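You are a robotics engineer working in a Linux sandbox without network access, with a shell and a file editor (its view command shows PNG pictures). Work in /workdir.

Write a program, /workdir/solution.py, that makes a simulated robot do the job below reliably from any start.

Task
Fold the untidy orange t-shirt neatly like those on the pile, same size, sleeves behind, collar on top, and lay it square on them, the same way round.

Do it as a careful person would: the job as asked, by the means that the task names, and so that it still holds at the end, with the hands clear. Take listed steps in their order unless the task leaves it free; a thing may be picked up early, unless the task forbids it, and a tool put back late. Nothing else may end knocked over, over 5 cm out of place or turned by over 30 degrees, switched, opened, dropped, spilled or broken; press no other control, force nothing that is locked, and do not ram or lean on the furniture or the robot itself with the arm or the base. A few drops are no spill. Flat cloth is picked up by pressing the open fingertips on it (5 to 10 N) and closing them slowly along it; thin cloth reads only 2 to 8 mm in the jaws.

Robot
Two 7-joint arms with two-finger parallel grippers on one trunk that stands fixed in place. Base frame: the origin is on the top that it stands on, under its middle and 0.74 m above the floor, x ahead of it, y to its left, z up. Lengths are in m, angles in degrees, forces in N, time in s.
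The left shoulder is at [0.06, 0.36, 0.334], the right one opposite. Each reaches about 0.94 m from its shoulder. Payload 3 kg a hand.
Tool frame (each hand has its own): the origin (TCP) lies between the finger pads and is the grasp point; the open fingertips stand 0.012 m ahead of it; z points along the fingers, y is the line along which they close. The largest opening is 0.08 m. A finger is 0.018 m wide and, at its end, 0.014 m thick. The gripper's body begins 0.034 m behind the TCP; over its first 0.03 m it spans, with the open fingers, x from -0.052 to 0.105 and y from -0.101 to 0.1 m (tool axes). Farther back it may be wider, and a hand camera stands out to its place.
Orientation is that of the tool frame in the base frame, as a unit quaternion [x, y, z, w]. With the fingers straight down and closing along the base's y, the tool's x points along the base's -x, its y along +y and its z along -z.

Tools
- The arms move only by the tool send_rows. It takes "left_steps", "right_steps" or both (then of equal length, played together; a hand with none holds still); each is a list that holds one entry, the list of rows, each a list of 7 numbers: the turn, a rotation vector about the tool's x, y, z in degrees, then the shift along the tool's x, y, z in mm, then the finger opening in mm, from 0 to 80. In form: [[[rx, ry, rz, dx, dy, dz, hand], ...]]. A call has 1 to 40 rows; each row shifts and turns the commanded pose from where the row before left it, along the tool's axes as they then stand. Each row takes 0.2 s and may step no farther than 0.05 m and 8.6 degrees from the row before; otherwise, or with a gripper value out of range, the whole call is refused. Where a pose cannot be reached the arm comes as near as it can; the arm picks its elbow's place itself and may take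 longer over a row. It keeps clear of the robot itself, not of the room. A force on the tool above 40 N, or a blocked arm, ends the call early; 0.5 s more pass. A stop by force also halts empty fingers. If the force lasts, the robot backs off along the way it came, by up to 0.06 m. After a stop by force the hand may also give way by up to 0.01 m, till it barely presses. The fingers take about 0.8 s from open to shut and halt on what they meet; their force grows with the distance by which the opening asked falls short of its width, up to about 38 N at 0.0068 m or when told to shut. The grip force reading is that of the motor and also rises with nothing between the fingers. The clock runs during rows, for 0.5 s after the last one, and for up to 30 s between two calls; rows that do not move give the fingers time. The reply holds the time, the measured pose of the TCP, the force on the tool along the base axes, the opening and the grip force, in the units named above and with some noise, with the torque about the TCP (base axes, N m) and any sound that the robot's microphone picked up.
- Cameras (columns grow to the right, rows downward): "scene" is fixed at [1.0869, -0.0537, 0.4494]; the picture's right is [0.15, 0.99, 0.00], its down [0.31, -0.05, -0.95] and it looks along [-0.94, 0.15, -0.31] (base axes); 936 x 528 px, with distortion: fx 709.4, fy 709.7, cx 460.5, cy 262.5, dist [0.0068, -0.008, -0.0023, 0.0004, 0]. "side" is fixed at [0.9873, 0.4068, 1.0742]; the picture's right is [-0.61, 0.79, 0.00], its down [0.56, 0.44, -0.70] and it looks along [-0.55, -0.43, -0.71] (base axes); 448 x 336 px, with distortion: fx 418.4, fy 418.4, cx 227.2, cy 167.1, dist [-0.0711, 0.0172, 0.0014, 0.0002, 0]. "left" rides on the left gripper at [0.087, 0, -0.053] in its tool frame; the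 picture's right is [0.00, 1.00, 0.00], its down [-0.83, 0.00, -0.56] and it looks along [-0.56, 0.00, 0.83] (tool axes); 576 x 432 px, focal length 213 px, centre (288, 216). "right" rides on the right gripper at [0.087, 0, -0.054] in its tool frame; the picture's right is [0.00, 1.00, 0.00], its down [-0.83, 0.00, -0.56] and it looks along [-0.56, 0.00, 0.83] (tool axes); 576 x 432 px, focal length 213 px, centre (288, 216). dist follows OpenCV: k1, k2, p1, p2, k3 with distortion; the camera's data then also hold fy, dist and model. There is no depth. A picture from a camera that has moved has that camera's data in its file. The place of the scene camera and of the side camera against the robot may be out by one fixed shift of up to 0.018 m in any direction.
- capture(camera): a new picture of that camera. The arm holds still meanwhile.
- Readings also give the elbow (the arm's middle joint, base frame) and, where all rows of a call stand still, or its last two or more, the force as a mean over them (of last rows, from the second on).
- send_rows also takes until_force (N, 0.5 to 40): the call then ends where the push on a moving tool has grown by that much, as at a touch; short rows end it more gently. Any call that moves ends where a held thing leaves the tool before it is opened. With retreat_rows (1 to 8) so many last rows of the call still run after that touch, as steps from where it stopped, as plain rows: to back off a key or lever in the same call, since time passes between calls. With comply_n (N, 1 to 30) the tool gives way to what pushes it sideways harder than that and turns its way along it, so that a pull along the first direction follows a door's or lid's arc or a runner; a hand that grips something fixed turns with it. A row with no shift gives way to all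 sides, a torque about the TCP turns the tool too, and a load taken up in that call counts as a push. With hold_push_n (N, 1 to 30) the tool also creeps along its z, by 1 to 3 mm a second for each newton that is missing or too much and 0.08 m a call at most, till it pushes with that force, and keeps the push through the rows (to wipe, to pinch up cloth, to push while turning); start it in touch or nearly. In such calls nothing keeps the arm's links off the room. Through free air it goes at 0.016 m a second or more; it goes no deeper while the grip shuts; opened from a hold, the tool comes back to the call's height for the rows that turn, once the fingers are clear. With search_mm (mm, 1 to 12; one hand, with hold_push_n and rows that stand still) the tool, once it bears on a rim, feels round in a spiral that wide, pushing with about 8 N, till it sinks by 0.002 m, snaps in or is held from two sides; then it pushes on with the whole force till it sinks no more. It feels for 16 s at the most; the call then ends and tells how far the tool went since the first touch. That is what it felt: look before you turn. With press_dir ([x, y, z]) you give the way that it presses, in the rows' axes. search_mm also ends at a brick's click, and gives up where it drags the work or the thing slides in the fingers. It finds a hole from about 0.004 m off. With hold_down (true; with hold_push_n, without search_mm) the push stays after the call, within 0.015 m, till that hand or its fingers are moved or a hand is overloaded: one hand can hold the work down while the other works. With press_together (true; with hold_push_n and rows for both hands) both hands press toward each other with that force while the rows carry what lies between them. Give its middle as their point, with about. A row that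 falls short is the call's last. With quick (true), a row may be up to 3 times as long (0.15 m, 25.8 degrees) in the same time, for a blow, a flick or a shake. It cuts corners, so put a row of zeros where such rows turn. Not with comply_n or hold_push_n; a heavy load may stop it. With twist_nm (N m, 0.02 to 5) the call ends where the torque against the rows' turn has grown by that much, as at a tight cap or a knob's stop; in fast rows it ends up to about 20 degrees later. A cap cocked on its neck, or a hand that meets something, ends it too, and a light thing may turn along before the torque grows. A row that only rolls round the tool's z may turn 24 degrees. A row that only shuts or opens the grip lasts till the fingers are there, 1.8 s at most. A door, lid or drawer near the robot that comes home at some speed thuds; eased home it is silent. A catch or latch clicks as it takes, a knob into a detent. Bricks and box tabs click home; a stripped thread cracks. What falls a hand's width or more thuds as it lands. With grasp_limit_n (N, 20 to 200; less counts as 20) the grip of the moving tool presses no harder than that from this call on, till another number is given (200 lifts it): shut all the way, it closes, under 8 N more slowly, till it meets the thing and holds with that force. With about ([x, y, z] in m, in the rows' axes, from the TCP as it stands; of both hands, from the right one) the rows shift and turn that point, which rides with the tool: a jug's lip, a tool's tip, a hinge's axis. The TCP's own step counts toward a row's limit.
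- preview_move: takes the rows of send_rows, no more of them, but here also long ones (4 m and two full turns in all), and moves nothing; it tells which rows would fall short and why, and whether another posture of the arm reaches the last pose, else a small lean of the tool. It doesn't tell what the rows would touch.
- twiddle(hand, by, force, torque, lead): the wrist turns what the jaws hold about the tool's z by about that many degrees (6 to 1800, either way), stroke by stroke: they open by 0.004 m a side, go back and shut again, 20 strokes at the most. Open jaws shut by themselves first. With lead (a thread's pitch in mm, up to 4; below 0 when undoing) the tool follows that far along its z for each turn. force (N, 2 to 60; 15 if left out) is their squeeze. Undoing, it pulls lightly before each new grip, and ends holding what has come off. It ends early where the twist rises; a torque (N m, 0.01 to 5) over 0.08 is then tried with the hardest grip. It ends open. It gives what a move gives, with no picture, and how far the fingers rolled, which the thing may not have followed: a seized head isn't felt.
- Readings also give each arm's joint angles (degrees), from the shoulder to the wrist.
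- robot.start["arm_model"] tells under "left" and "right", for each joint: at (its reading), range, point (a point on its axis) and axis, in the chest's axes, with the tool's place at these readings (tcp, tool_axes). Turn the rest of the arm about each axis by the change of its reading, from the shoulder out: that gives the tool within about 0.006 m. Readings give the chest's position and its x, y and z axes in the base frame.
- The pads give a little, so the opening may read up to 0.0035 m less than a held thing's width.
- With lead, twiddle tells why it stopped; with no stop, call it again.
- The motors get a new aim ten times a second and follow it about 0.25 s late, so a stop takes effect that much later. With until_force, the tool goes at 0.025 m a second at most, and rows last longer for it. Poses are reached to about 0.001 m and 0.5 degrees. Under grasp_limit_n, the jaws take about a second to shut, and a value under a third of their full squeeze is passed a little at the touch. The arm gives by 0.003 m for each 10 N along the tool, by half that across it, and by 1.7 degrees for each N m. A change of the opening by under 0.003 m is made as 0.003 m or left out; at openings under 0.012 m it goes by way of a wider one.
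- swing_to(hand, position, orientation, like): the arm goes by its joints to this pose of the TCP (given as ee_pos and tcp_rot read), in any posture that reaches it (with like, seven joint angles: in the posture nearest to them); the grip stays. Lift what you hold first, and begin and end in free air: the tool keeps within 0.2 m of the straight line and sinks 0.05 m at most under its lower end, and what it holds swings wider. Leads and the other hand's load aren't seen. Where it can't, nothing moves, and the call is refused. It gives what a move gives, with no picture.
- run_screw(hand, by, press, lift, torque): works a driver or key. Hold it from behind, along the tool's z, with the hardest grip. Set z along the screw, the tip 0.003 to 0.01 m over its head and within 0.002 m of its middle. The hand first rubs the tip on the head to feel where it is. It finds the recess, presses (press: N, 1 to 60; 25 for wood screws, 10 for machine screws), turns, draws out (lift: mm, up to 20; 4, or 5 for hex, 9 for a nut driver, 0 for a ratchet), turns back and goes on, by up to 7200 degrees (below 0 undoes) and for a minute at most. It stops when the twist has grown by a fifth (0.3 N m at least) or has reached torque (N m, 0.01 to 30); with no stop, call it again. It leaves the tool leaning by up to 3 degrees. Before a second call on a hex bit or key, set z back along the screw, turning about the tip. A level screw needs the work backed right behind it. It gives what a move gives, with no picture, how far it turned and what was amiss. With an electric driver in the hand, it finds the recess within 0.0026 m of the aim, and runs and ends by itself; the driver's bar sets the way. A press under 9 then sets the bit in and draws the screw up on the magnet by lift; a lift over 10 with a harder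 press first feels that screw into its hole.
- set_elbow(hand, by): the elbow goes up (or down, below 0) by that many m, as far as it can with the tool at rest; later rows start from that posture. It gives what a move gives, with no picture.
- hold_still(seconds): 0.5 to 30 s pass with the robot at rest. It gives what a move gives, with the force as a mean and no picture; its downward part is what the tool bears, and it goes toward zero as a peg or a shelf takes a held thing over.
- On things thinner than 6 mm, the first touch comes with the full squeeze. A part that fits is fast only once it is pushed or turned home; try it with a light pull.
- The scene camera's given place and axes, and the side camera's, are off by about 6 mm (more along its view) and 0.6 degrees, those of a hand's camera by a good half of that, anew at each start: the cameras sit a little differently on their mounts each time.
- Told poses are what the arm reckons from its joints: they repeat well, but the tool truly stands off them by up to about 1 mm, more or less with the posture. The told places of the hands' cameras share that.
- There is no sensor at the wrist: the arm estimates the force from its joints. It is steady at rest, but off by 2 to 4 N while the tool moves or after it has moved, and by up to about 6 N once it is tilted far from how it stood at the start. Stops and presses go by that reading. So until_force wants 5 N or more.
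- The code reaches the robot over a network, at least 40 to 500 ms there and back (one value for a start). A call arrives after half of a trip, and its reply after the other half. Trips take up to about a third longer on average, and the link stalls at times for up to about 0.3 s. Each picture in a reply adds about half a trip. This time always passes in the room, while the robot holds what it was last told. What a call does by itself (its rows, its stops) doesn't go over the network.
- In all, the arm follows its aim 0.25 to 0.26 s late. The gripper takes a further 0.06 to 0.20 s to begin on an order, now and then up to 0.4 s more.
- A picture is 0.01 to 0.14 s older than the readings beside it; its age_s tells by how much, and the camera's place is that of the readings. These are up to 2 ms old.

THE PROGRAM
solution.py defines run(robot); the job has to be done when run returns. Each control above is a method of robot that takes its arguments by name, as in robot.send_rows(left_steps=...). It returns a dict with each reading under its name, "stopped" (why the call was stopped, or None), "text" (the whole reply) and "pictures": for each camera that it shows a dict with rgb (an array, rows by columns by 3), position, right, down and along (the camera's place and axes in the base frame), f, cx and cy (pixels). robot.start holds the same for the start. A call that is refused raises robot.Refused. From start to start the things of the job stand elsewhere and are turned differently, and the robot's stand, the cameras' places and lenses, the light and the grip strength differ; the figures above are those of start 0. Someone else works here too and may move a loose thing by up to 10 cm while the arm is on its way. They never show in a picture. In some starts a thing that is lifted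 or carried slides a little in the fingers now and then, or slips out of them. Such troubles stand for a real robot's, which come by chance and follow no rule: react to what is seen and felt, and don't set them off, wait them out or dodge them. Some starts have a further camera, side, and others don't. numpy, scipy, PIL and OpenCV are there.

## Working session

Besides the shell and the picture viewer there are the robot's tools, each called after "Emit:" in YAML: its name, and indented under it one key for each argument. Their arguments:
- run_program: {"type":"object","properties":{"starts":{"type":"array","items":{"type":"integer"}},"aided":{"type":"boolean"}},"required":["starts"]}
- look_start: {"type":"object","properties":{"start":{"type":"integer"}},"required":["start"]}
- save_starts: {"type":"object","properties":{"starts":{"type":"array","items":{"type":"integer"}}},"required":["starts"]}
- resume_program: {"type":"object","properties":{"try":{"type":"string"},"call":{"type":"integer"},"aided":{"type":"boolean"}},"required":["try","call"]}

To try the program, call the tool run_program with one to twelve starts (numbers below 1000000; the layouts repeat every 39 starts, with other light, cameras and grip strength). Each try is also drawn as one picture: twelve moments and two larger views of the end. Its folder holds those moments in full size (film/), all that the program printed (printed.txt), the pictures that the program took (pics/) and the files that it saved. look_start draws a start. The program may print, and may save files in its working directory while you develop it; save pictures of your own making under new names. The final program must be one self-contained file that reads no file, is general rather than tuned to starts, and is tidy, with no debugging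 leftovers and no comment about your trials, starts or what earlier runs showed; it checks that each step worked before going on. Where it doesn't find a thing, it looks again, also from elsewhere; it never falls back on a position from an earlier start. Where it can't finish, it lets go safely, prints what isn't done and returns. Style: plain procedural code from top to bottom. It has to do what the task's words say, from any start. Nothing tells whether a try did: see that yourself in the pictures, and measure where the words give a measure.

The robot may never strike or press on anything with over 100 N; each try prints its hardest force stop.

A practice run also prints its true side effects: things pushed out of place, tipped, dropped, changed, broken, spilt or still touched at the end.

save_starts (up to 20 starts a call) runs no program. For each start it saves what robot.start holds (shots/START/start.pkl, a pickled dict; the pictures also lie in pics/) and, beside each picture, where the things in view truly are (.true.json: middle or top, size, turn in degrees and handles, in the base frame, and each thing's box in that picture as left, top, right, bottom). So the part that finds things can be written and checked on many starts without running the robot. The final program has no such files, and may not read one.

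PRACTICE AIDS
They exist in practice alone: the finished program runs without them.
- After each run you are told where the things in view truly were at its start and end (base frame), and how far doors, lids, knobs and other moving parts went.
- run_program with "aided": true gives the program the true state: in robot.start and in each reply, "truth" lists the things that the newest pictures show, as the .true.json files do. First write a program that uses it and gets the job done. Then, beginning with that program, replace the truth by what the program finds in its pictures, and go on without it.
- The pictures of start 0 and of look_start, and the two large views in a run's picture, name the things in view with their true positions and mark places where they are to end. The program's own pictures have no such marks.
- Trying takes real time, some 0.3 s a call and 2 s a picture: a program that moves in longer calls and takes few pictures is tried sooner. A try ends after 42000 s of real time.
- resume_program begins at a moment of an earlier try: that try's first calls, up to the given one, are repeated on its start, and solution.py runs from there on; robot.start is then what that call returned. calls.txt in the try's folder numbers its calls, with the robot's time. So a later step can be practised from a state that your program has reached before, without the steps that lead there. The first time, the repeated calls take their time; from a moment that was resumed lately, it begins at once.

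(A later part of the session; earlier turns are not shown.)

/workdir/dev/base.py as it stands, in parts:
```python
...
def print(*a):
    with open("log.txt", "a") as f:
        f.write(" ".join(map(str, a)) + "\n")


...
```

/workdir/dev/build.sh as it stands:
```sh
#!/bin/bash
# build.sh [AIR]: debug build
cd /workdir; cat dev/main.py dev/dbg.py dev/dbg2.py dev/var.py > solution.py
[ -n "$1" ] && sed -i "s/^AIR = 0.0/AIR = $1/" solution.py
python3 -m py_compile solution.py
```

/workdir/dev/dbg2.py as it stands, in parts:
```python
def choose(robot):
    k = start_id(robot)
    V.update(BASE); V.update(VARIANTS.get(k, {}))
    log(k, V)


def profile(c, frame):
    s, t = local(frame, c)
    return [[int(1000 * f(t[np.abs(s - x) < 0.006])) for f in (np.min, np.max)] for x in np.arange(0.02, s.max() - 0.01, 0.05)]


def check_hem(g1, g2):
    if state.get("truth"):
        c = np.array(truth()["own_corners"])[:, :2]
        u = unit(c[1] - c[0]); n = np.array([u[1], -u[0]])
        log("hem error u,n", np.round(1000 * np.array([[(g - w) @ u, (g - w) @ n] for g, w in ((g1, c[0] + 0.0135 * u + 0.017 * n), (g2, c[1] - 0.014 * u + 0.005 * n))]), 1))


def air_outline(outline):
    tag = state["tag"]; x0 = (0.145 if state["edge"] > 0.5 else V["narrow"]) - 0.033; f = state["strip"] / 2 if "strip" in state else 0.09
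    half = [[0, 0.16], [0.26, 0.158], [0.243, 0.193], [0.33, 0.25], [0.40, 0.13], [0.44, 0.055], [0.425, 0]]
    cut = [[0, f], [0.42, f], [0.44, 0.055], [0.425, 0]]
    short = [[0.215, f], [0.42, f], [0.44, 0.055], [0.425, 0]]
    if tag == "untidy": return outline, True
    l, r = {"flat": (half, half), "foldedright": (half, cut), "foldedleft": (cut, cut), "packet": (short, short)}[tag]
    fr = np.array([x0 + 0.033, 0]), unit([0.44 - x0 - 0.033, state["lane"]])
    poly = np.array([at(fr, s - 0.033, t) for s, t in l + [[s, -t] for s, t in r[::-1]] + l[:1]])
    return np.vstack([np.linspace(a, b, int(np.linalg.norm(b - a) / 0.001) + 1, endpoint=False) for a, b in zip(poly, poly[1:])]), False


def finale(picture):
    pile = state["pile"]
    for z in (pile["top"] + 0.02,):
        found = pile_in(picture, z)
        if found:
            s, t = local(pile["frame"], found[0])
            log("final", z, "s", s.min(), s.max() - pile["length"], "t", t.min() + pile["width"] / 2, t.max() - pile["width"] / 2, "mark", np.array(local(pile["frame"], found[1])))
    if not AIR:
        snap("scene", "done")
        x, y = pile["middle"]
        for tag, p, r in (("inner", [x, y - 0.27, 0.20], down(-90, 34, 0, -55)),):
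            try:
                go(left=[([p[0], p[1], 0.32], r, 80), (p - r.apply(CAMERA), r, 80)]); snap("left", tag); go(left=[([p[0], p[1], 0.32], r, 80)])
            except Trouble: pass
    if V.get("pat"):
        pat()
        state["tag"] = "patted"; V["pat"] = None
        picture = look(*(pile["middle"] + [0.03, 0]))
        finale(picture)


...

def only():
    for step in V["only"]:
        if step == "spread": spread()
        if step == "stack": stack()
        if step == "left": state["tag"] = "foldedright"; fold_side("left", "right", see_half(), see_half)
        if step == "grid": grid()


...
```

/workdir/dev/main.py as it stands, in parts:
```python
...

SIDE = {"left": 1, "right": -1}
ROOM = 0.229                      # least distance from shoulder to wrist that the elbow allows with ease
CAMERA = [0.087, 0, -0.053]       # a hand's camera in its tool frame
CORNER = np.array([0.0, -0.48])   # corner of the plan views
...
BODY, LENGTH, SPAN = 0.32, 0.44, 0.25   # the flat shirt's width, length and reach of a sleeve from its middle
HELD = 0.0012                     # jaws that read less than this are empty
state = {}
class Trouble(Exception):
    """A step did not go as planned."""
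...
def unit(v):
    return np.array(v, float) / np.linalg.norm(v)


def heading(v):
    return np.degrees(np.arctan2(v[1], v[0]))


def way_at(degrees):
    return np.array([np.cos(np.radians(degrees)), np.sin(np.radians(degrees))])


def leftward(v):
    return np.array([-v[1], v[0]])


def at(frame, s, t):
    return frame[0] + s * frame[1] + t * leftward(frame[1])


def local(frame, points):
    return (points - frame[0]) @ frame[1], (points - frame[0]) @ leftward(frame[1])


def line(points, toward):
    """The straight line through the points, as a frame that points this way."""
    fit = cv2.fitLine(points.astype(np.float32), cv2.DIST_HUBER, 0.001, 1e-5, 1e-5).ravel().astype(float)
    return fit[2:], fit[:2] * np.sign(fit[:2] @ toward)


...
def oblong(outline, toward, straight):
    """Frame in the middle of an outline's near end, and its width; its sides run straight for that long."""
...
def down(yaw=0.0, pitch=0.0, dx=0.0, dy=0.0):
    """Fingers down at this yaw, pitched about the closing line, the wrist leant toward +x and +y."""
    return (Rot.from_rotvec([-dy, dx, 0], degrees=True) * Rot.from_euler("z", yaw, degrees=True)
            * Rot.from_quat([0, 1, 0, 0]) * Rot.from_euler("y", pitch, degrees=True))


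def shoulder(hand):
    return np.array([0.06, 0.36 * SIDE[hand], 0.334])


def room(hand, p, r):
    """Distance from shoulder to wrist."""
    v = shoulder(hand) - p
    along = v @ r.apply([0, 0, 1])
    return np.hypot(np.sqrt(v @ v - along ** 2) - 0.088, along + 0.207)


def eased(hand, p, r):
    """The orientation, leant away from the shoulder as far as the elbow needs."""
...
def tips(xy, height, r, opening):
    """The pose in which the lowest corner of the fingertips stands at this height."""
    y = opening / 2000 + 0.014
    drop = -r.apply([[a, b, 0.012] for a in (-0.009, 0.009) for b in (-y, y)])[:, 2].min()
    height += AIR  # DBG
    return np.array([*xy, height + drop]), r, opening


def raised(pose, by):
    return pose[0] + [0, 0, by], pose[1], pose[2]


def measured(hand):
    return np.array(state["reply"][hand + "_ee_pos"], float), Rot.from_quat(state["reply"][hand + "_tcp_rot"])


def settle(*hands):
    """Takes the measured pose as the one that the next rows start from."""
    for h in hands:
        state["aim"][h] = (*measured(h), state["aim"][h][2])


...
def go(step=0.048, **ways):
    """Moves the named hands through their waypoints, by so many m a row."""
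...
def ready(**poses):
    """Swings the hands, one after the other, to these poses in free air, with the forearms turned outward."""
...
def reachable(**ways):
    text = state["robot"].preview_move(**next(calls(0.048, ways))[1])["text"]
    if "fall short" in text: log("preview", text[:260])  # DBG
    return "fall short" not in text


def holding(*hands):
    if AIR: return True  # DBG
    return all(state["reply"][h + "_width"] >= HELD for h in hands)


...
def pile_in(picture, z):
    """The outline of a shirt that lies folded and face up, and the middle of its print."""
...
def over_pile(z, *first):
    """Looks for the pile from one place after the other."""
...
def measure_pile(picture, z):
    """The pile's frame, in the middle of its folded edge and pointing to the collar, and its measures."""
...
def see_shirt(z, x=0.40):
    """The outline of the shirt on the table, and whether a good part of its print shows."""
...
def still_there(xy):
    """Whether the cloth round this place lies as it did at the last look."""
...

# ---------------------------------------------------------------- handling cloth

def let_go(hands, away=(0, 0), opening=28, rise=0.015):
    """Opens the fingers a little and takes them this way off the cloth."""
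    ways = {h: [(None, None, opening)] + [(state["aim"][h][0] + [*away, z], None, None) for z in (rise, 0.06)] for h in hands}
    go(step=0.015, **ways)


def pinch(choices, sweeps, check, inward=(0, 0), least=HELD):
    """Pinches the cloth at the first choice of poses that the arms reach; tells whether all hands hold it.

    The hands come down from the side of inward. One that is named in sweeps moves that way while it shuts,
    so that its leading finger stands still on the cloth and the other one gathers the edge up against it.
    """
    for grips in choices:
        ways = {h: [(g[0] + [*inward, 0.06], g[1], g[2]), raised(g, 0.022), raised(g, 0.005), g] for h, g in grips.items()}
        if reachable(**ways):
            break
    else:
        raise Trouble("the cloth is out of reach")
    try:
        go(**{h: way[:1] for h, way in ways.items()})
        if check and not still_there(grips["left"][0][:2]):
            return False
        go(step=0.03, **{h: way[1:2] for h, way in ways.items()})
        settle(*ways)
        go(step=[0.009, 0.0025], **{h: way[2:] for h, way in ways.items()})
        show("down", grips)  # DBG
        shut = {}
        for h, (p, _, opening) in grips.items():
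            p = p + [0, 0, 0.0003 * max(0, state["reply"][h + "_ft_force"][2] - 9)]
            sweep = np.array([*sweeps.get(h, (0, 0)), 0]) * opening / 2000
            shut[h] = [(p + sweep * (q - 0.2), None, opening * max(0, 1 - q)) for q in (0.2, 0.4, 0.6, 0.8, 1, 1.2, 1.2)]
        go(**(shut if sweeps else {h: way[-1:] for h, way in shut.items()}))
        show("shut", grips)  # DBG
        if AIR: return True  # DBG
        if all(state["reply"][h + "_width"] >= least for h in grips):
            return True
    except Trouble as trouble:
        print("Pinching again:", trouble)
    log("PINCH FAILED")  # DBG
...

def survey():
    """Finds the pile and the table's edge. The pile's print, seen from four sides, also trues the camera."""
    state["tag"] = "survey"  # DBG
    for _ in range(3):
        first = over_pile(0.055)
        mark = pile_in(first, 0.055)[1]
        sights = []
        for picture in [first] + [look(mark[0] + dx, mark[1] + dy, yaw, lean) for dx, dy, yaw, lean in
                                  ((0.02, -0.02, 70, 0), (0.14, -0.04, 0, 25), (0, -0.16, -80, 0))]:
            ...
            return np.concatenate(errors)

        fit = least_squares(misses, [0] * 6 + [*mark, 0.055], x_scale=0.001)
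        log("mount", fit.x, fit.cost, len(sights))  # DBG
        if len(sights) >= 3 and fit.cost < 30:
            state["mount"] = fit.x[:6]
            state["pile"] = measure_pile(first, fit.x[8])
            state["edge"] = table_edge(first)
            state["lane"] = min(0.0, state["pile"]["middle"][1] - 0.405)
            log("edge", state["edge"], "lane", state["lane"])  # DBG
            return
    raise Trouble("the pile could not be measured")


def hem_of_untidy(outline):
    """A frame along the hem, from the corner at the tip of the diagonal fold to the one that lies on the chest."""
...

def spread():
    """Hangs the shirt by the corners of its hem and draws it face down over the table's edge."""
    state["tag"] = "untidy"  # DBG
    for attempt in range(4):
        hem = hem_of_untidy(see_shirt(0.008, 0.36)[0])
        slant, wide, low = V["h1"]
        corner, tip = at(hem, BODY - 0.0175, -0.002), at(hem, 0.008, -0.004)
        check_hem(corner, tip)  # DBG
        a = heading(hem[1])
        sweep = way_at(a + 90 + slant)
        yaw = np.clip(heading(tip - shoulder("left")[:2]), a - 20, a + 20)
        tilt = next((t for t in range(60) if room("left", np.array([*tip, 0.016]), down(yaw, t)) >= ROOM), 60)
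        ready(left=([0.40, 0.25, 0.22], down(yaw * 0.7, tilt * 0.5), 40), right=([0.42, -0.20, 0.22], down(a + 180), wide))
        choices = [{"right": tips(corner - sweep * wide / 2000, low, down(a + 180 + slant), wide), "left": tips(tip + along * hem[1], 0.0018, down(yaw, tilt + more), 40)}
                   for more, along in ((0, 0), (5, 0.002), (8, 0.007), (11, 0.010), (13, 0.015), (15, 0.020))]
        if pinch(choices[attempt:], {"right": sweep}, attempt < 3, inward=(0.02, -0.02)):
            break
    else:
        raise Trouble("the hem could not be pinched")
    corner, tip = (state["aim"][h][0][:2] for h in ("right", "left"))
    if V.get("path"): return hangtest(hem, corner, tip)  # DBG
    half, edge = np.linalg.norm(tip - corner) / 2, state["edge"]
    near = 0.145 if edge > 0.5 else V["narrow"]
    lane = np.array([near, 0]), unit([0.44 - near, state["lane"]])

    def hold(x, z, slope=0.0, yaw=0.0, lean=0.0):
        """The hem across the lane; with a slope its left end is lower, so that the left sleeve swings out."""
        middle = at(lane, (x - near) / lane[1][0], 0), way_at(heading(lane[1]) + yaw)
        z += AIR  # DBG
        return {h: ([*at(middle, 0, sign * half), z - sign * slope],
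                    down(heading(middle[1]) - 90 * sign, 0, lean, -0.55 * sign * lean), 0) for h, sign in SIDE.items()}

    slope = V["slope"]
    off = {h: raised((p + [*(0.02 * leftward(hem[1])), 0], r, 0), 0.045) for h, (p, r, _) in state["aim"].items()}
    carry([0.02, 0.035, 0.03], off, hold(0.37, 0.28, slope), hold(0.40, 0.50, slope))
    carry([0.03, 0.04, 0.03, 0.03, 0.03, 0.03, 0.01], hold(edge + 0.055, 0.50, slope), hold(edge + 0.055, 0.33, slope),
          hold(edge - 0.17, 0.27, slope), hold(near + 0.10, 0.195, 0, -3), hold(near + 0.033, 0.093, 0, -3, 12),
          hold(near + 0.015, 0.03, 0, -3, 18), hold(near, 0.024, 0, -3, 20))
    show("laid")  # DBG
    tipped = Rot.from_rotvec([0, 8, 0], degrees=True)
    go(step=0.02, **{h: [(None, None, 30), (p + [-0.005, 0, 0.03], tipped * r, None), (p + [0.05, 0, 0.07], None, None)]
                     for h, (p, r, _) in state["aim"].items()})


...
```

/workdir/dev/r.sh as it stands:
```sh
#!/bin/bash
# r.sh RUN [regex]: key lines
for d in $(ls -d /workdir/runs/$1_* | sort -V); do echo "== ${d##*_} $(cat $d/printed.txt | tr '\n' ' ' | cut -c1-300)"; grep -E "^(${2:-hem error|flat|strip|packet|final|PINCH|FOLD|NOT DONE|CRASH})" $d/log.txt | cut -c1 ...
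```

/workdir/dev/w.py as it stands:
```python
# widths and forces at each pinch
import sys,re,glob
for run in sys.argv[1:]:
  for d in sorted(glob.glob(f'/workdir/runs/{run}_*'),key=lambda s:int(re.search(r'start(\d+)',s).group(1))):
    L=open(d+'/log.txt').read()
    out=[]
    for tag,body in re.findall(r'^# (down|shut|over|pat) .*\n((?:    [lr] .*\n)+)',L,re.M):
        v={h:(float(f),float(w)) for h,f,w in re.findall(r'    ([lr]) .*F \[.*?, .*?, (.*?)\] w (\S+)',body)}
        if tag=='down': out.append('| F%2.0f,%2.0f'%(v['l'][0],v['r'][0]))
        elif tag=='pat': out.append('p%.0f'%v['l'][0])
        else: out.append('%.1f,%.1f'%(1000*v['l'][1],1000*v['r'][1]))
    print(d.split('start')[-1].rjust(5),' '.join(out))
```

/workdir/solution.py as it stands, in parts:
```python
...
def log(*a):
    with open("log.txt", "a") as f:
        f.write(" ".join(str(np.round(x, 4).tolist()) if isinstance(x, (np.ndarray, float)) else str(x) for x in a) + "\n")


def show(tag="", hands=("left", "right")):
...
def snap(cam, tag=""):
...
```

```bash
cd /workdir; cp dev/main.py keep/main_030.py; cp dev/var.py keep/var_030.py; python3 - <<'EOF'
s=open('dev/main.py').read()
head=s[:s.index('# ---------------------------------------------------------------- handling cloth')]
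survey=s[s.index('def survey():'):s.index('def spread():')]
cloth='''# ---------------------------------------------------------------- handling cloth

def let_go(away=(0, 0), opening=28):
    """Opens the fingers of both hands a little and takes them this way up off the cloth."""
    go(step=0.015, **{h: [(None, None, opening)] + [(pose[0] + [*away, z], None, None) for z in (0.015, 0.06)]
                      for h, pose in state["aim"].items()})


def pinch(choices, sweeps, check, inward=(0, 0), least=HELD):
    """Pinches the cloth at the first choice of poses that the arms reach; tells whether both hands hold it.

    The hands come down from the side of inward. One that is named in sweeps moves that way while it shuts,
    so that its leading finger stands still on the cloth and the other one gathers the edge up against it.
    """
    side = np.array([*inward, 0])
    for grips in choices:
        ways = {h: [(p + side + [0, 0, 0.06], r, w)] + [raised((p, r, w), z) for z in (0.022, 0.005, 0)]
                for h, (p, r, w) in grips.items()}
        if reachable(**{h: way + [(way[-1][0] - 0.1 * side, None, None)] for h, way in ways.items()}):
            break
    else:
        raise Trouble("the cloth is out of reach")
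    try:
        go(**{h: way[:1] for h, way in ways.items()})
        if check and not still_there(grips["left"][0][:2]):
            print("The cloth has moved; looking again.")
            return False
        go(step=0.03, **{h: way[1:2] for h, way in ways.items()})
        settle(*SIDE)
        go(step=[0.009, 0.0025], **{h: way[2:] for h, way in ways.items()})
        show("down")  # DBG
        shut = {}
        for h, (p, _, opening) in grips.items():
            p = p + [0, 0, 0.0003 * max(0, state["reply"][h + "_ft_force"][2] - 9)]
            sweep = np.array([*sweeps.get(h, (0, 0)), 0]) * opening / 2000
            shut[h] = [(p + sweep * (q - 0.2), None, opening * max(0, 1 - q))
                       for q in ((0.2, 0.4, 0.6, 0.8, 1, 1.2, 1.2) if sweeps else (1,))]
        go(**shut)
        show("shut")  # DBG
        if holding(least):
            return True
        print("Too little cloth in the fingers; pinching again.")
    except Trouble as trouble:
        print("Pinching again:", trouble)
    log("PINCH FAILED")  # DBG
    let_go(inward)
    return False


def carry(*legs):
    """Takes pinched cloth along legs, each a list of (m a row, poses of both hands); tells whether it arrived.

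    The hold is checked after every leg. If a hand has lost it, the cloth is laid back where it was.
    """
    path = [{h: raised(pose, 0.004) for h, pose in state["aim"].items()}]
    for leg in legs:
        done = len(path) - 1
        path += [poses for _, poses in leg]
        try:
            go(step=[step for step, _ in leg], **{h: [poses[h] for _, poses in leg] for h in SIDE})
            show("over")  # DBG
            if holding():
                continue
            print("The cloth slipped from the fingers; laying it back.")
        except Trouble as trouble:
            print("Laying the cloth back:", trouble)
        log("FOLD FAILED")  # DBG
        done += np.argmin([np.linalg.norm(poses["left"][0] - measured("left")[0]) for poses in path[done:]])
        go(step=0.035, **{h: [poses[h] for poses in path[:max(1, done)][::-1]] for h in SIDE})
        let_go()
        return False
    return True


# ---------------------------------------------------------------- the steps

'''
steps='''def spread():
    """Hangs the shirt by the corners of its hem and draws it face down over the table's edge."""
    state["tag"] = "untidy"  # DBG
    for attempt in range(4):
        hem = hem_of_untidy(see_shirt(0.008, 0.36)[0])
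        corner, tip = at(hem, BODY - 0.0175, -0.002), at(hem, 0.008, -0.004)
        check_hem(corner, tip)  # DBG
        a = heading(hem[1])
        sweep = way_at(a + 125)
        yaw = np.clip(heading(tip - shoulder("left")[:2]), a - 20, a + 20)
        tilt = next((t for t in range(60) if room("left", np.array([*tip, 0.016]), down(yaw, t)) >= ROOM), 60)
        ready(left=([0.40, 0.25, 0.22], down(yaw * 0.7, tilt * 0.5), 40), right=([0.42, -0.20, 0.22], down(a + 180), 27))
        choices = [{"right": tips(corner - 0.0135 * sweep, 0.0045, down(a + 215), 27),
                    "left": tips(tip + along * hem[1], 0.0018, down(yaw, tilt + more), 40)}
                   for more, along in ((0, 0), (5, 0.002), (8, 0.007), (11, 0.010), (13, 0.015), (15, 0.020))]
        if pinch(choices[attempt:], {"right": sweep}, attempt < 3, inward=(0.02, -0.02)) and hang_and_draw(hem):
            tipped = Rot.from_rotvec([0, 8, 0], degrees=True)
            go(step=0.02, **{h: [(None, None, 30), (p + [-0.005, 0, 0.03], tipped * r, None), (p + [0.05, 0, 0.07], None, None)]
                             for h, (p, r, _) in state["aim"].items()})
            return
    raise Trouble("the hem could not be held")


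def hang_and_draw(hem):
    """Lifts the pinched hem till the shirt hangs free, drapes it over the table's edge and draws it toward the robot."""
    half, edge = np.linalg.norm((state["aim"]["left"][0] - state["aim"]["right"][0])[:2]) / 2, state["edge"]
    near = 0.145 if edge > 0.5 else 0.137
    lane = np.array([near, 0]), unit([0.44 - near, state["lane"]])

    def hold(x, z, slope=0.0, yaw=0.0, lean=0.0):
        """The hem across the lane; with a slope its left end is lower, so that the left sleeve swings out."""
        middle = at(lane, (x - near) / lane[1][0], 0), way_at(heading(lane[1]) + yaw)
        z += AIR  # DBG
        return {h: (np.array([*at(middle, 0, sign * half), z - sign * slope]),
                    down(heading(middle[1]) - 90 * sign, 0, lean, -0.55 * sign * lean), 0) for h, sign in SIDE.items()}

    lifted = {h: (p + [*(0.02 * leftward(hem[1])), 0.045], r, 0) for h, (p, r, _) in state["aim"].items()}
    return carry([(0.02, lifted)],
                 [(0.035, hold(0.37, 0.28, 0.045)), (0.03, hold(0.40, 0.50, 0.045))],
                 [(0.03, hold(edge + 0.055, 0.50, 0.045)), (0.04, hold(edge + 0.055, 0.33, 0.045)),
                  (0.03, hold(edge - 0.17, 0.27, 0.045)), (0.03, hold(near + 0.10, 0.195, 0, -3)),
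                  (0.03, hold(near + 0.033, 0.093, 0, -3, 12)), (0.03, hold(near + 0.015, 0.03, 0, -3, 18)),
                  (0.01, hold(near, 0.024, 0, -3, 20))])


def cuff_tip(outline, frame, sign):
    """s and |t| of the outermost corner of the sleeve on this side."""
    s, t = local(frame, outline)
    k = np.argmax(np.where((s > 0.26) & (s < 0.38), 0.1 * s + sign * t, -1))
    return np.array([s[k], sign * t[k]])


def see_flat():
    """Outline and frame of the shirt, which must lie open and face down."""
    outline, face_up = see_shirt(0.003)
    frame, width = oblong(outline, [1, 0], 0.21)
    length = local(frame, outline)[0].max()
    log("flat", frame[0], heading(frame[1]), "w", width, "l", length, face_up, cuff_tip(outline, frame, -1), cuff_tip(outline, frame, 1))  # DBG
    if face_up or abs(width - BODY) > 0.035 or length < min(LENGTH, state["edge"] - frame[0][0]) - 0.035:
        raise Trouble("the shirt does not lie open and face down")
    left, right = (cuff_tip(outline, frame, sign) for sign in (1, -1))
    if left[1] + right[1] > 2 * SPAN - 0.004:
        frame = frame[0], unit(at(frame, left[0], (left[1] - right[1]) / 2) - frame[0])
    return outline, frame


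def smooth_sleeves():
    """Strokes out a sleeve that is turned over or pleated, while the other hand holds the shirt down."""
    state["tag"] = "flat"  # DBG
    pile = state["pile"]
    for attempt, stroke in enumerate(((0.06, 0.005, 0.003), (0.10, 0.004, 0.002), None)):
        outline, frame = see_flat()
        short = [h for h in ("right", "left") if cuff_tip(outline, frame, SIDE[h])[1] < SPAN - 0.012]
        if AIR and not attempt: short = ["right", "left"]  # DBG
        if not short or not stroke:
            return outline, frame
        a, (begin, high, low) = heading(frame[1]), stroke
        for hand in short:
            sign, other = SIDE[hand], OTHER[hand]
            reach = SPAN + 0.005
            if hand == "left":
                reach = min(reach, pile["middle"][1] - pile["width"] / 2 - 0.025 - at(frame, 0.3, 0)[1])
            hold = tips(at(frame, 0.32, -sign * 0.09), 0, down(a + sign * 90), 50)
            first, middle, last = (tips(at(frame, s, sign * t), z, down(a - sign * 90, pitch), 50) for s, t, z, pitch in
                                   ((0.315, begin, high, 10), (0.295, 0.18, low, 20), (0.275, reach, low, 28)))
            both = {other: hold, hand: first}
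            go(step=[0.048, 0.03], **{h: [raised(pose, 0.07), raised(pose, 0.022)] for h, pose in both.items()})
            settle(*SIDE)
            go(step=[0.009, 0.003], **{h: [raised(pose, 0.005), pose] for h, pose in both.items()})
            show("hold")  # DBG
            go(step=[0.018, 0.015, 0.025, 0.048], **{hand: [middle, last, raised(last, 0.025), raised(last, 0.09)],
                                                     other: [hold, hold, raised(hold, 0.025), raised(hold, 0.07)]})


def see_half():
    """Outline and frame of the shirt with its right side folded in; the frame's axis is that of the strip to be."""
    outline = see_shirt(0.004)[0]
    frame, width = oblong(outline, [1, 0], 0.21)
    s, t = local(frame, outline)
    side = outline[(s > 0.02) & (s < min(0.38, state["edge"] - frame[0][0])) & (t < 0)]
    fold = line(side, frame[1])
    log("half", frame[0], heading(frame[1]), heading(fold[1]), "w", width, "rough", np.abs(local(fold, side)[1]).max())  # DBG
    if abs(width - (BODY + state["strip"]) / 2) > 0.035 or np.abs(local(fold, side)[1]).max() > 0.03:
        raise Trouble("the right side is not folded in straight")
    return outline, (at(fold, local(fold, frame[0])[0], state["strip"] / 2), fold[1])


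def fold_side(near, see, turn, spare):
    """Folds one side in: the hand on that side takes the cuff, the other one the side seam by the hem.

    The hand at the cuff is turned by so many degrees, to be clear of what lies beside it, and ends turned
    the other way, as the cuff does. It stops short of the cuff's mirror image by spare, which the bend takes up.
    """
    sign, far = SIDE[near], OTHER[near]
    for attempt in range(4):
        outline, frame = see()
        state["tag"] = "side" + near  # DBG
        a, across = heading(frame[1]), sign * leftward(frame[1])
        s, t = local(frame, outline)
        seam = np.median(sign * t[(s > 0.03) & (s < 0.1) & (sign * t > 0)]) - V["seam"][0] - 0.002 * attempt
        cuff = cuff_tip(outline, frame, sign) - 0.003 * (1 + attempt)
        log("side", near, "seam", seam, "cuff", cuff, frame[0], a)  # DBG
        go(**{near: [([*at(frame, 0.36, sign * 0.26), 0.2], down(a, 30), 30)],
              far: [([*at(frame, 0.2, -sign * 0.08), 0.2], down(a + sign * 110), 30)]})
        choices = [{near: tips(at(frame, cuff[0], sign * cuff[1]), 0.0012, down(a - sign * turn, 30), 28 + 6 * attempt),
                    far: tips(at(frame, up, sign * seam), 0.0012, down(a + sign * 179, -lean), V["seam"][1] + 4 * attempt)}
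                   for up, lean in ((0.04, 0), (0.04, 15), (0.06, 15), (0.06, 28), (0.08, 28), (0.1, 28))]
        done = pinch(choices, {near: way_at(a - sign * (90 + turn)), far: -across}, attempt < 3)
        if done:
            arc = []
            for q in np.linspace(0, np.pi, 13)[1:]:
                share, poses = (1 - np.cos(q)) / 2, {}
                for h, less, twist in ((near, spare, 2 * sign * turn), (far, V["far"], 0)):
                    p, r, _ = state["aim"][h]
                    flap = sign * local(frame, p[:2])[1] - state["strip"] / 2
                    place = [*(p[:2] - across * share * (2 * flap - less)), 0.014 + 0.018 * share + 0.8 * flap * np.sin(q)]
                    place[2] += AIR  # DBG
                    poses[h] = np.array(place), Rot.from_euler("z", twist * share, degrees=True) * r, 0
                arc.append((0.048, poses))
            done = carry(arc)
        if done:
            let_go(opening=26)
        go(**{near: [([*at(frame, 0.36, sign * 0.15), 0.2], down(a, 30), 80)],
              far: [([*at(frame, 0.22, -sign * 0.12), 0.2], down(a + sign * 110), 80)]})
        state["tag"] = "folded" + near if done else "flat" if near == "right" else "foldedright"  # DBG
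        if done:
            return
    raise Trouble(f"the {near} side could not be held")


def fold_right():
    fold_side("right", smooth_sleeves, 0, 0.022)


def fold_left():
    fold_side("left", see_half, 30, 0.012)


def halve():
    """Folds the hem up to the collar."""
    for attempt in range(4):
        outline = see_shirt(0.006)[0]
        frame, width = oblong(outline, [1, 0], 0.34)
        s, t = local(frame, outline)
        log("strip", frame[0], heading(frame[1]), "w", width, "l", s.max(), "out", np.abs(t).max() - width / 2, profile(outline, frame))  # DBG
        if abs(width - state["strip"]) > 0.035 or np.abs(t).max() > width / 2 + 0.04 or s.max() < 0.33:
            raise Trouble("the sides are not folded in evenly")
        state["tag"] = "halve"  # DBG
        a, along = heading(frame[1]), frame[1]
        inset, opening = 0.005 + 0.003 * attempt, 32 + 6 * attempt
        choices = [{h: tips(at(frame, inset + deeper, sign * (width / 2 - 0.02)), 0.002, down(a - sign * 90, pitch, lean), opening)
                    for h, sign in SIDE.items()}
                   for deeper, pitch, lean in ((0, 0, 0), (0, -6, 3), (0.006, -6, 5), (0.012, -10, 8), (0.02, -10, 10))]
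        ready(**{h: ([*at(frame, 0.2, sign * 0.14), 0.18], down(a - sign * 90), opening) for h, sign in SIDE.items()})
        if not pinch(choices, dict.fromkeys(SIDE, along), attempt < 3, inward=0.06 * along):
            continue
        travel = 2 * (LENGTH - state["pile"]["length"] - local(frame, state["aim"]["left"][0][:2])[0]) - 0.036
        arc = []
        for q in np.linspace(0, np.pi, 18)[1:]:
            share = (1 - np.cos(q)) / 2
            height, tipped = 0.017 + 0.025 * share + 0.14 * np.sin(q), Rot.from_euler("y", 14 * np.sin(q) - 15 * share, degrees=True)
            height += AIR  # DBG
            arc.append((0.048, {h: (np.array([*(p[:2] + share * travel * along), height]), tipped * r, 0)
                                for h, (p, r, _) in state["aim"].items()}))
        if carry(arc[:4], arc[4:]):
            let_go(0.01 * along, 30)
            state["tag"] = "packet"  # DBG
            return
    raise Trouble("the hem could not be held")


def stack():
    """Pinches the packet at its folded edge and turns it over onto the pile."""
    for attempt in range(4):
        state["tag"] = "pile"  # DBG
        top = state["pile"]["top"]
        state["pile"] = measure_pile(over_pile(top, state["pile"]["middle"] + [0.03, 0]), top)
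        state["tag"] = "packet"  # DBG
        outline = see_shirt(0.014, 0.42)[0]
        frame, width = oblong(outline, [1, 0], 0.14)
        s, t = local(frame, outline)
        log("packet", frame[0], heading(frame[1]), "w", width, "l", s.max(), "out", np.abs(t).max() - width / 2, profile(outline, frame))  # DBG
        if s.max() > state["pile"]["length"] + 0.05 or np.ptp(t) > state["pile"]["width"] + 0.06:
            raise Trouble("the shirt is not folded in half")
        state["tag"] = "last"  # DBG
        a, inset, opening = heading(frame[1]), 0.012 + 0.004 * attempt, 40 + 8 * attempt
        choices = [{h: tips(at(frame, inset, sign * GRIP), 0.002, down(a - sign * 90, sign - 6 - more, -5), opening)
                    for h, sign in SIDE.items()} for more in (0, 4, 8)]
        ready(**{h: raised(pose, 0.06) for h, pose in choices[0].items()})
        if pinch(choices, {}, attempt < 3, least=0.004 if attempt < 2 else HELD) and lay(frame):
            return
    raise Trouble("the folded shirt could not be held")


def lay(frame):
    """Hangs the packet over the pile's collar and draws it out to the pile's folded edge; tells whether it got there."""
    pile = state["pile"]
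    outward, top, half = -pile["frame"][1], pile["top"], GRIP + 0.002
    top += AIR  # DBG
    held = local(frame, state["aim"]["left"][0][:2])[0]
    lean, shift = (50, 0) if pile["middle"][0] > 0.3 else (65, -0.012)
    back, end, pitch = 0.214 + shift, 0.009 + held + shift, {"left": -8, "right": -32}

    def over(s, z, tilt, share):
        return {h: (np.array([*at(pile["frame"], s, -sign * half), top + z]),
                    down(heading(outward) - sign * 90, pitch[h] * share, *(tilt * outward)), 0) for h, sign in SIDE.items()}

    lifted = {h: (np.array([*at(frame, 0.03, sign * GRIP), 0.08]), state["aim"][h][1], 0) for h, sign in SIDE.items()}
    hung = {h: (np.array([*at(frame, 0.10, 0.04 + sign * half), top + 0.265]), down(heading(frame[1]) - sign * 90, pitch[h] / 2), 0)
            for h, sign in SIDE.items()}
    if not carry([(0.02, lifted)], [(0.03, hung), (0.035, over(0.065, 0.265, 30, 0.7)), (0.03, over(back, 0.255, lean, 0.7))]):
        return False
    show("above"); snap("scene", "above")  # DBG
    path = over(back, 0.204 - held, lean, 0.7), over((back + end) / 2 - 0.012, 0.124, lean / 2 + 15, 0.85), over(end, 0.04, 30, 1)
    go(step=[0.015, 0.02, 0.02], **{h: [poses[h] for poses in path] for h in SIDE})
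    show("end")  # DBG
    path = over(end, 0.04, 30, 1), over(end - 0.025, 0.06, 30, 1), over(end - 0.03, 0.145, 30, 1)
    go(step=0.015, **{h: [(*poses[h][:2], 36) for poses in path] for h in SIDE})
    go(right=[([0.45, 0.0, 0.28], down(45, 10), 80)])
    snap("scene", "laid")  # DBG
    return True


def pat_flat():
    """Pats the shirt down on the pile, row by row from the collar to the folded edge."""
    pile = state["pile"]
    places = [at(pile["frame"], s, t * (-1) ** k) for k, s in enumerate(V["pat"][0]) for t in V["pat"][1]]
    upright = down(heading(-pile["frame"][1]), 20)
    presses = [tips(xy, pile["top"] + V["pat"][2], eased("left", np.array([*xy, pile["top"] + 0.05]), upright), 30) for xy in places]
    go(left=[raised(state["aim"]["left"], 0.01), raised(presses[0], 0.09)])
    for press in presses:  # DBG
        go(step=[0.04, 0.012], left=[raised(press, 0.033), press]); show("pat"); go(step=0.03, left=[raised(press, 0.03)])  # DBG
    go(left=[raised(presses[-1], 0.12)])  # DBG
    if V: return  # DBG
    go(step=[0.04, 0.012, 0.012, 0.03] * len(presses),
       left=[raised(press, z) for press in presses for z in (0.033, 0, 0, 0.03)])
    go(left=[raised(presses[-1], 0.12)])


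def inspect():
    """Makes sure that the shirt lies face up on the pile, with its edges on those of the others."""
    state["tag"] = "done"  # DBG
    pile = state["pile"]
    z = pile["top"] + 0.02
    picture = over_pile(z, pile["middle"] + [0.03, 0])
    outline, mark = pile_in(picture, z)
    finale(picture)  # DBG
    s, t = local(pile["frame"], outline)
    beyond = max(-s.min(), s.max() - pile["length"], np.abs(t).max() - pile["width"] / 2)
    along, aside = local((pile["mark"], pile["frame"][1]), mark)
    if beyond > 0.025 or abs(aside) > 0.025 or not -0.02 < along < 0.04:
        raise Trouble(f"the shirt stands out by {100 * beyond:.1f} cm and its print is {100 * np.hypot(along, aside):.1f} cm off")


def run(robot):
    state.update(robot=robot, reply=robot.start, mount=np.zeros(6), aim={})
    for h in SIDE:
        state["aim"][h] = (*measured(h), round(1000 * robot.start[h + "_width"]))
    choose(robot)  # DBG
    steps = [(survey, "measure the pile"), (spread, "spread the shirt"), (fold_right, "fold in its right side"),
             (fold_left, "fold in its left side"), (halve, "halve it"), (stack, "lay it on the pile"),
             (pat_flat, "pat it flat"), (inspect, "make it square with the pile")]
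    for k, (step, _) in enumerate(steps):
        try:
            step()
        except Exception as trouble:   # a shape that the geometry can't cope with also ends with the hands clear
            log("NOT DONE", traceback.format_exc()[-900:])  # DBG
            print(f"Not done: {', '.join(what for _, what in steps[k:])} ({trouble}).")
            try:
                settle(*SIDE)
                let_go(opening=50)
            except (Trouble, robot.Refused) as other:
                print("The hands could not be lifted clear:", other)
            return
    print("The shirt lies folded on the pile.")
'''
def rep(a,b):
    global head,survey
    assert (head+survey).count(a)==1,a
    head=head.replace(a,b); survey=survey.replace(a,b)
rep('''def holding(*hands):
    if AIR: return True  # DBG
    return all(state["reply"][h + "_width"] >= HELD for h in hands)''','''def holding(least=HELD):
    if AIR: return True  # DBG
    return all(state["reply"][h + "_width"] >= least for h in SIDE)''')
rep('''SIDE = {"left": 1, "right": -1}
''','''SIDE = {"left": 1, "right": -1}
OTHER = {"left": "right", "right": "left"}
''')
rep('''HELD = 0.0012 ''','''GRIP = 0.068                      # the folded shirt is held this far to each side of its middle
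HELD = 0.0012 ''')
rep('''            state["lane"] = min(''','''            state["strip"] = state["pile"]["width"] + V["more"]
            state["lane"] = min(''')
open('dev/main.py','w').write(head+cloth+survey+steps)
s=open('dev/dbg2.py').read()
a=s.index('    if V.get("pat"):'); b=s.index('def only():')
s=s[:a]+'\n'
s=s.replace('0.145 if state["edge"] > 0.5 else V["narrow"]','0.145 if state["edge"] > 0.5 else 0.137')
open('dev/dbg2.py','w').write(s)
EOF
cat > dev/var.py <<'EOF'

AIR = 0.0
V = {}
P9 = ((0.10, 0.06, 0.025), (-0.045, 0.0, 0.045), 0.014)
P12 = ((0.145, 0.105, 0.065, 0.025), (-0.045, 0.0, 0.045), 0.016)
P10 = ((0.15, 0.12, 0.09, 0.06, 0.028), (-0.035, 0.035), 0.014)
BASE = dict(more=0.0, seam=(0.008, 36), far=0.002, pat=P9)
A = [dict(pat=P9), dict(pat=P12), dict(pat=P10)]
B = [{}, dict(seam=(0.005, 30)), dict(more=0.002, far=-0.006), dict(seam=(0.005, 30), more=0.002, far=-0.006)]
VARIANTS = {k: {**A[i % 3], **B[i % 4]} for i, k in enumerate((14, 15, 17, 19, 20, 21, 24, 25, 26, 27, 16, 18))}
EOF
dev/build.sh 0.02; python3 -m pyflakes solution.py 2>/dev/null | head
```

```text
(no output)
```

Emit:
run_program:
  starts: [14,16,18]
  aided: true

```text
start 14: the program ran to its end; ended at 206 s after 120 calls; force stops 0; side effects: none; picture: runs/031_start14/film.png
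truly, at the start (base frame, m): orange t-shirt middle [0.312, -0.024, 0.006], its own corners (two of the hem, then the upper outer ends) [[0.279, -0.076, 0.013], [0.291, 0.245, 0.013], [0.288, -0.039, 0.017], [0.389, -0.053, 0.021]], the middle of its top edge [0.225, -0.189, 0.002], 60% lying open; folded orange t-shirt middle [0.323, 0.432, 0.052], turned 90.0 degrees; folded orange t-shirt middle [0.31, 0.433, 0.031], turned 91.0 degrees; folded orange t-shirt middle [0.319, 0.43, 0.01], turned 89.0 degrees
truly, at the end (base frame, m): orange t-shirt middle [0.312, -0.024, 0.006], its own corners (two of the hem, then the upper outer ends) [[0.279, -0.076, 0.013], [0.291, 0.245, 0.013], [0.288, -0.039, 0.017], [0.389, -0.053, 0.021]], the middle of its top edge [0.225, -0.189, 0.002], 60% lying open; folded orange t-shirt middle [0.323, 0.432, 0.052], turned 90.0 degrees; folded orange t-shirt middle [0.31, 0.433, 0.031], turned 91.0 degrees; folded orange t-shirt middle [0.319, 0.43, 0.01], turned 89.0 degrees
The shirt lies folded on the pile.

start 16: the program ran to its end; ended at 195 s after 126 calls; force stops 0; side effects: none; picture: runs/031_start16/film.png
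truly, at the start (base frame, m): orange t-shirt middle [0.239, 0.05, 0.006], its own corners (two of the hem, then the upper outer ends) [[0.203, -0.001, 0.013], [0.232, 0.32, 0.013], [0.214, 0.036, 0.017], [0.315, 0.017, 0.021]], the middle of its top edge [0.144, -0.111, 0.002], 60% lying open; folded orange t-shirt middle [0.273, 0.482, 0.052], turned 90.0 degrees; folded orange t-shirt middle [0.26, 0.483, 0.031], turned 91.0 degrees; folded orange t-shirt middle [0.269, 0.48, 0.01], turned 89.0 degrees
truly, at the end (base frame, m): orange t-shirt middle [0.239, 0.05, 0.006], its own corners (two of the hem, then the upper outer ends) [[0.203, -0.001, 0.013], [0.232, 0.32, 0.013], [0.214, 0.036, 0.017], [0.315, 0.017, 0.021]], the middle of its top edge [0.144, -0.111, 0.002], 60% lying open; folded orange t-shirt middle [0.273, 0.482, 0.052], turned 90.0 degrees; folded orange t-shirt middle [0.26, 0.483, 0.031], turned 91.0 degrees; folded orange t-shirt middle [0.269, 0.48, 0.01], turned 89.0 degrees
The shirt lies folded on the pile.

start 18: the program ran to its end; ended at 197 s after 125 calls; force stops 0; side effects: none; picture: runs/031_start18/film.png
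truly, at the start (base frame, m): orange t-shirt middle [0.305, -0.117, 0.006], its own corners (two of the hem, then the upper outer ends) [[0.292, -0.178, 0.013], [0.187, 0.126, 0.013], [0.287, -0.14, 0.017], [0.387, -0.117, 0.021]], the middle of its top edge [0.283, -0.303, 0.002], 60% lying open; folded orange t-shirt middle [0.323, 0.332, 0.052], turned 90.0 degrees; folded orange t-shirt middle [0.31, 0.333, 0.031], turned 91.0 degrees
truly, at the end (base frame, m): orange t-shirt middle [0.305, -0.117, 0.005], its own corners (two of the hem, then the upper outer ends) [[0.292, -0.178, 0.013], [0.187, 0.126, 0.013], [0.287, -0.14, 0.017], [0.387, -0.117, 0.021]], the middle of its top edge [0.283, -0.303, 0.002], 60% lying open; folded orange t-shirt middle [0.323, 0.332, 0.052], turned 90.0 degrees; folded orange t-shirt middle [0.31, 0.333, 0.031], turned 91.0 degrees; folded orange t-shirt middle [0.319, 0.33, 0.01], turned 89.0 degrees
The shirt lies folded on the pile.
```

```bash
cd /workdir; dev/r.sh 031 'preview|NOT DONE|CRASH|PINCH|FOLD|# STOP' 200; python3 - <<'EOF'
s=open('dev/main.py').read()
a=s.index('def inspect():'); b=s.index('def run(robot):')
s=s[:a]+'''def inspect():
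    """Makes sure that the pile has grown by a shirt that lies face up, with its edges on those of the others."""
    state["tag"] = "done"  # DBG
    pile = state["pile"]
    z = pile["top"] + 0.02
    pictures = [over_pile(z, pile["middle"] + shift) for shift in ([0.03, -0.16], [0.03, 0])]
    (_, before), (outline, mark) = (pile_in(picture, z) for picture in pictures)
    base = (np.array(pictures[1]["position"]) - pictures[0]["position"])[:2]
    grown = 0.02 + (pictures[1]["position"][2] - z) * ((before - mark) @ base) / max(base @ base, 1e-4)
    log("grown", float(grown)); finale(pictures[1])  # DBG
    if grown < 0.01:
        raise Trouble("the pile is no higher than before")
    s, t = local(pile["frame"], outline)
    beyond = max(-s.min(), s.max() - pile["length"], np.abs(t).max() - pile["width"] / 2)
    along, aside = local((pile["mark"], pile["frame"][1]), mark)
    if beyond > 0.025 or abs(aside) > 0.025 or not -0.02 < along < 0.04:
        raise Trouble(f"the shirt stands out by {100 * beyond:.1f} cm and its print is {100 * np.hypot(along, aside):.1f} cm off")


'''+s[b:]
open('dev/main.py','w').write(s)
EOF
dev/build.sh; grep -n "^AIR" solution.py; python3 dev/w.py 031
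```

```text
== start14 The shirt lies folded on the pile. 
== start16 The shirt lies folded on the pile. 
== start18 The shirt lies folded on the pile. 
preview right hand would fall short: row 6, 7, 8, 9 (row 6: the arm would meet the robot's body; short by 0.004 m and 0.0 degrees; no clear posture reaches the last pose from here; it does with the to
preview right hand would fall short: row 7, 8, 9 (row 7: the arm would meet the robot's body; short by 0.013 m and 2.0 degrees; no clear posture reaches the last pose from here; it does with the tool 
preview right hand would fall short: row 8, 9 (row 8: the arm would meet the robot's body; short by 0.004 m and 1.0 degrees; no clear posture reaches the last pose from here; it does with the tool tur
855:AIR = 0.0
   14 | F-1,-1 0.0,0.0 0.0,0.0 0.0,0.0 0.0,0.0 | F-0,-0 0.0,0.0 0.0,0.0 | F 2,-1 0.0,0.0 0.0,0.0 | F 1,-1 0.0,0.0 0.0,0.0 0.0,0.0 | F 0,-1 0.0,0.0 0.0,0.0 0.0,0.0 p1 p2 p2 p1 p3 p2 p2 p0 p0
   16 | F 2, 0 0.0,0.0 0.0,0.0 0.0,0.0 0.0,0.0 | F-0,-0 0.0,0.0 0.0,0.0 | F 0, 0 0.0,0.0 0.0,0.0 | F 1, 0 0.0,0.0 0.0,0.0 0.0,0.0 | F 1, 1 0.0,0.0 0.0,0.0 0.0,0.0 p-0 p1 p2 p1 p1 p0 p0 p1 p2 p0 p1 p1
   18 | F 2, 2 0.0,0.0 0.0,0.0 0.0,0.0 0.0,0.0 | F 2, 2 0.0,0.0 0.0,0.0 | F 2, 1 0.0,0.0 0.0,0.0 | F 1, 1 0.0,0.0 0.0,0.0 0.0,0.0 | F 2, 2 0.0,0.0 0.0,0.0 0.0,0.0 p2 p2 p0 p2 p2 p2 p2 p2 p1 p2
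```

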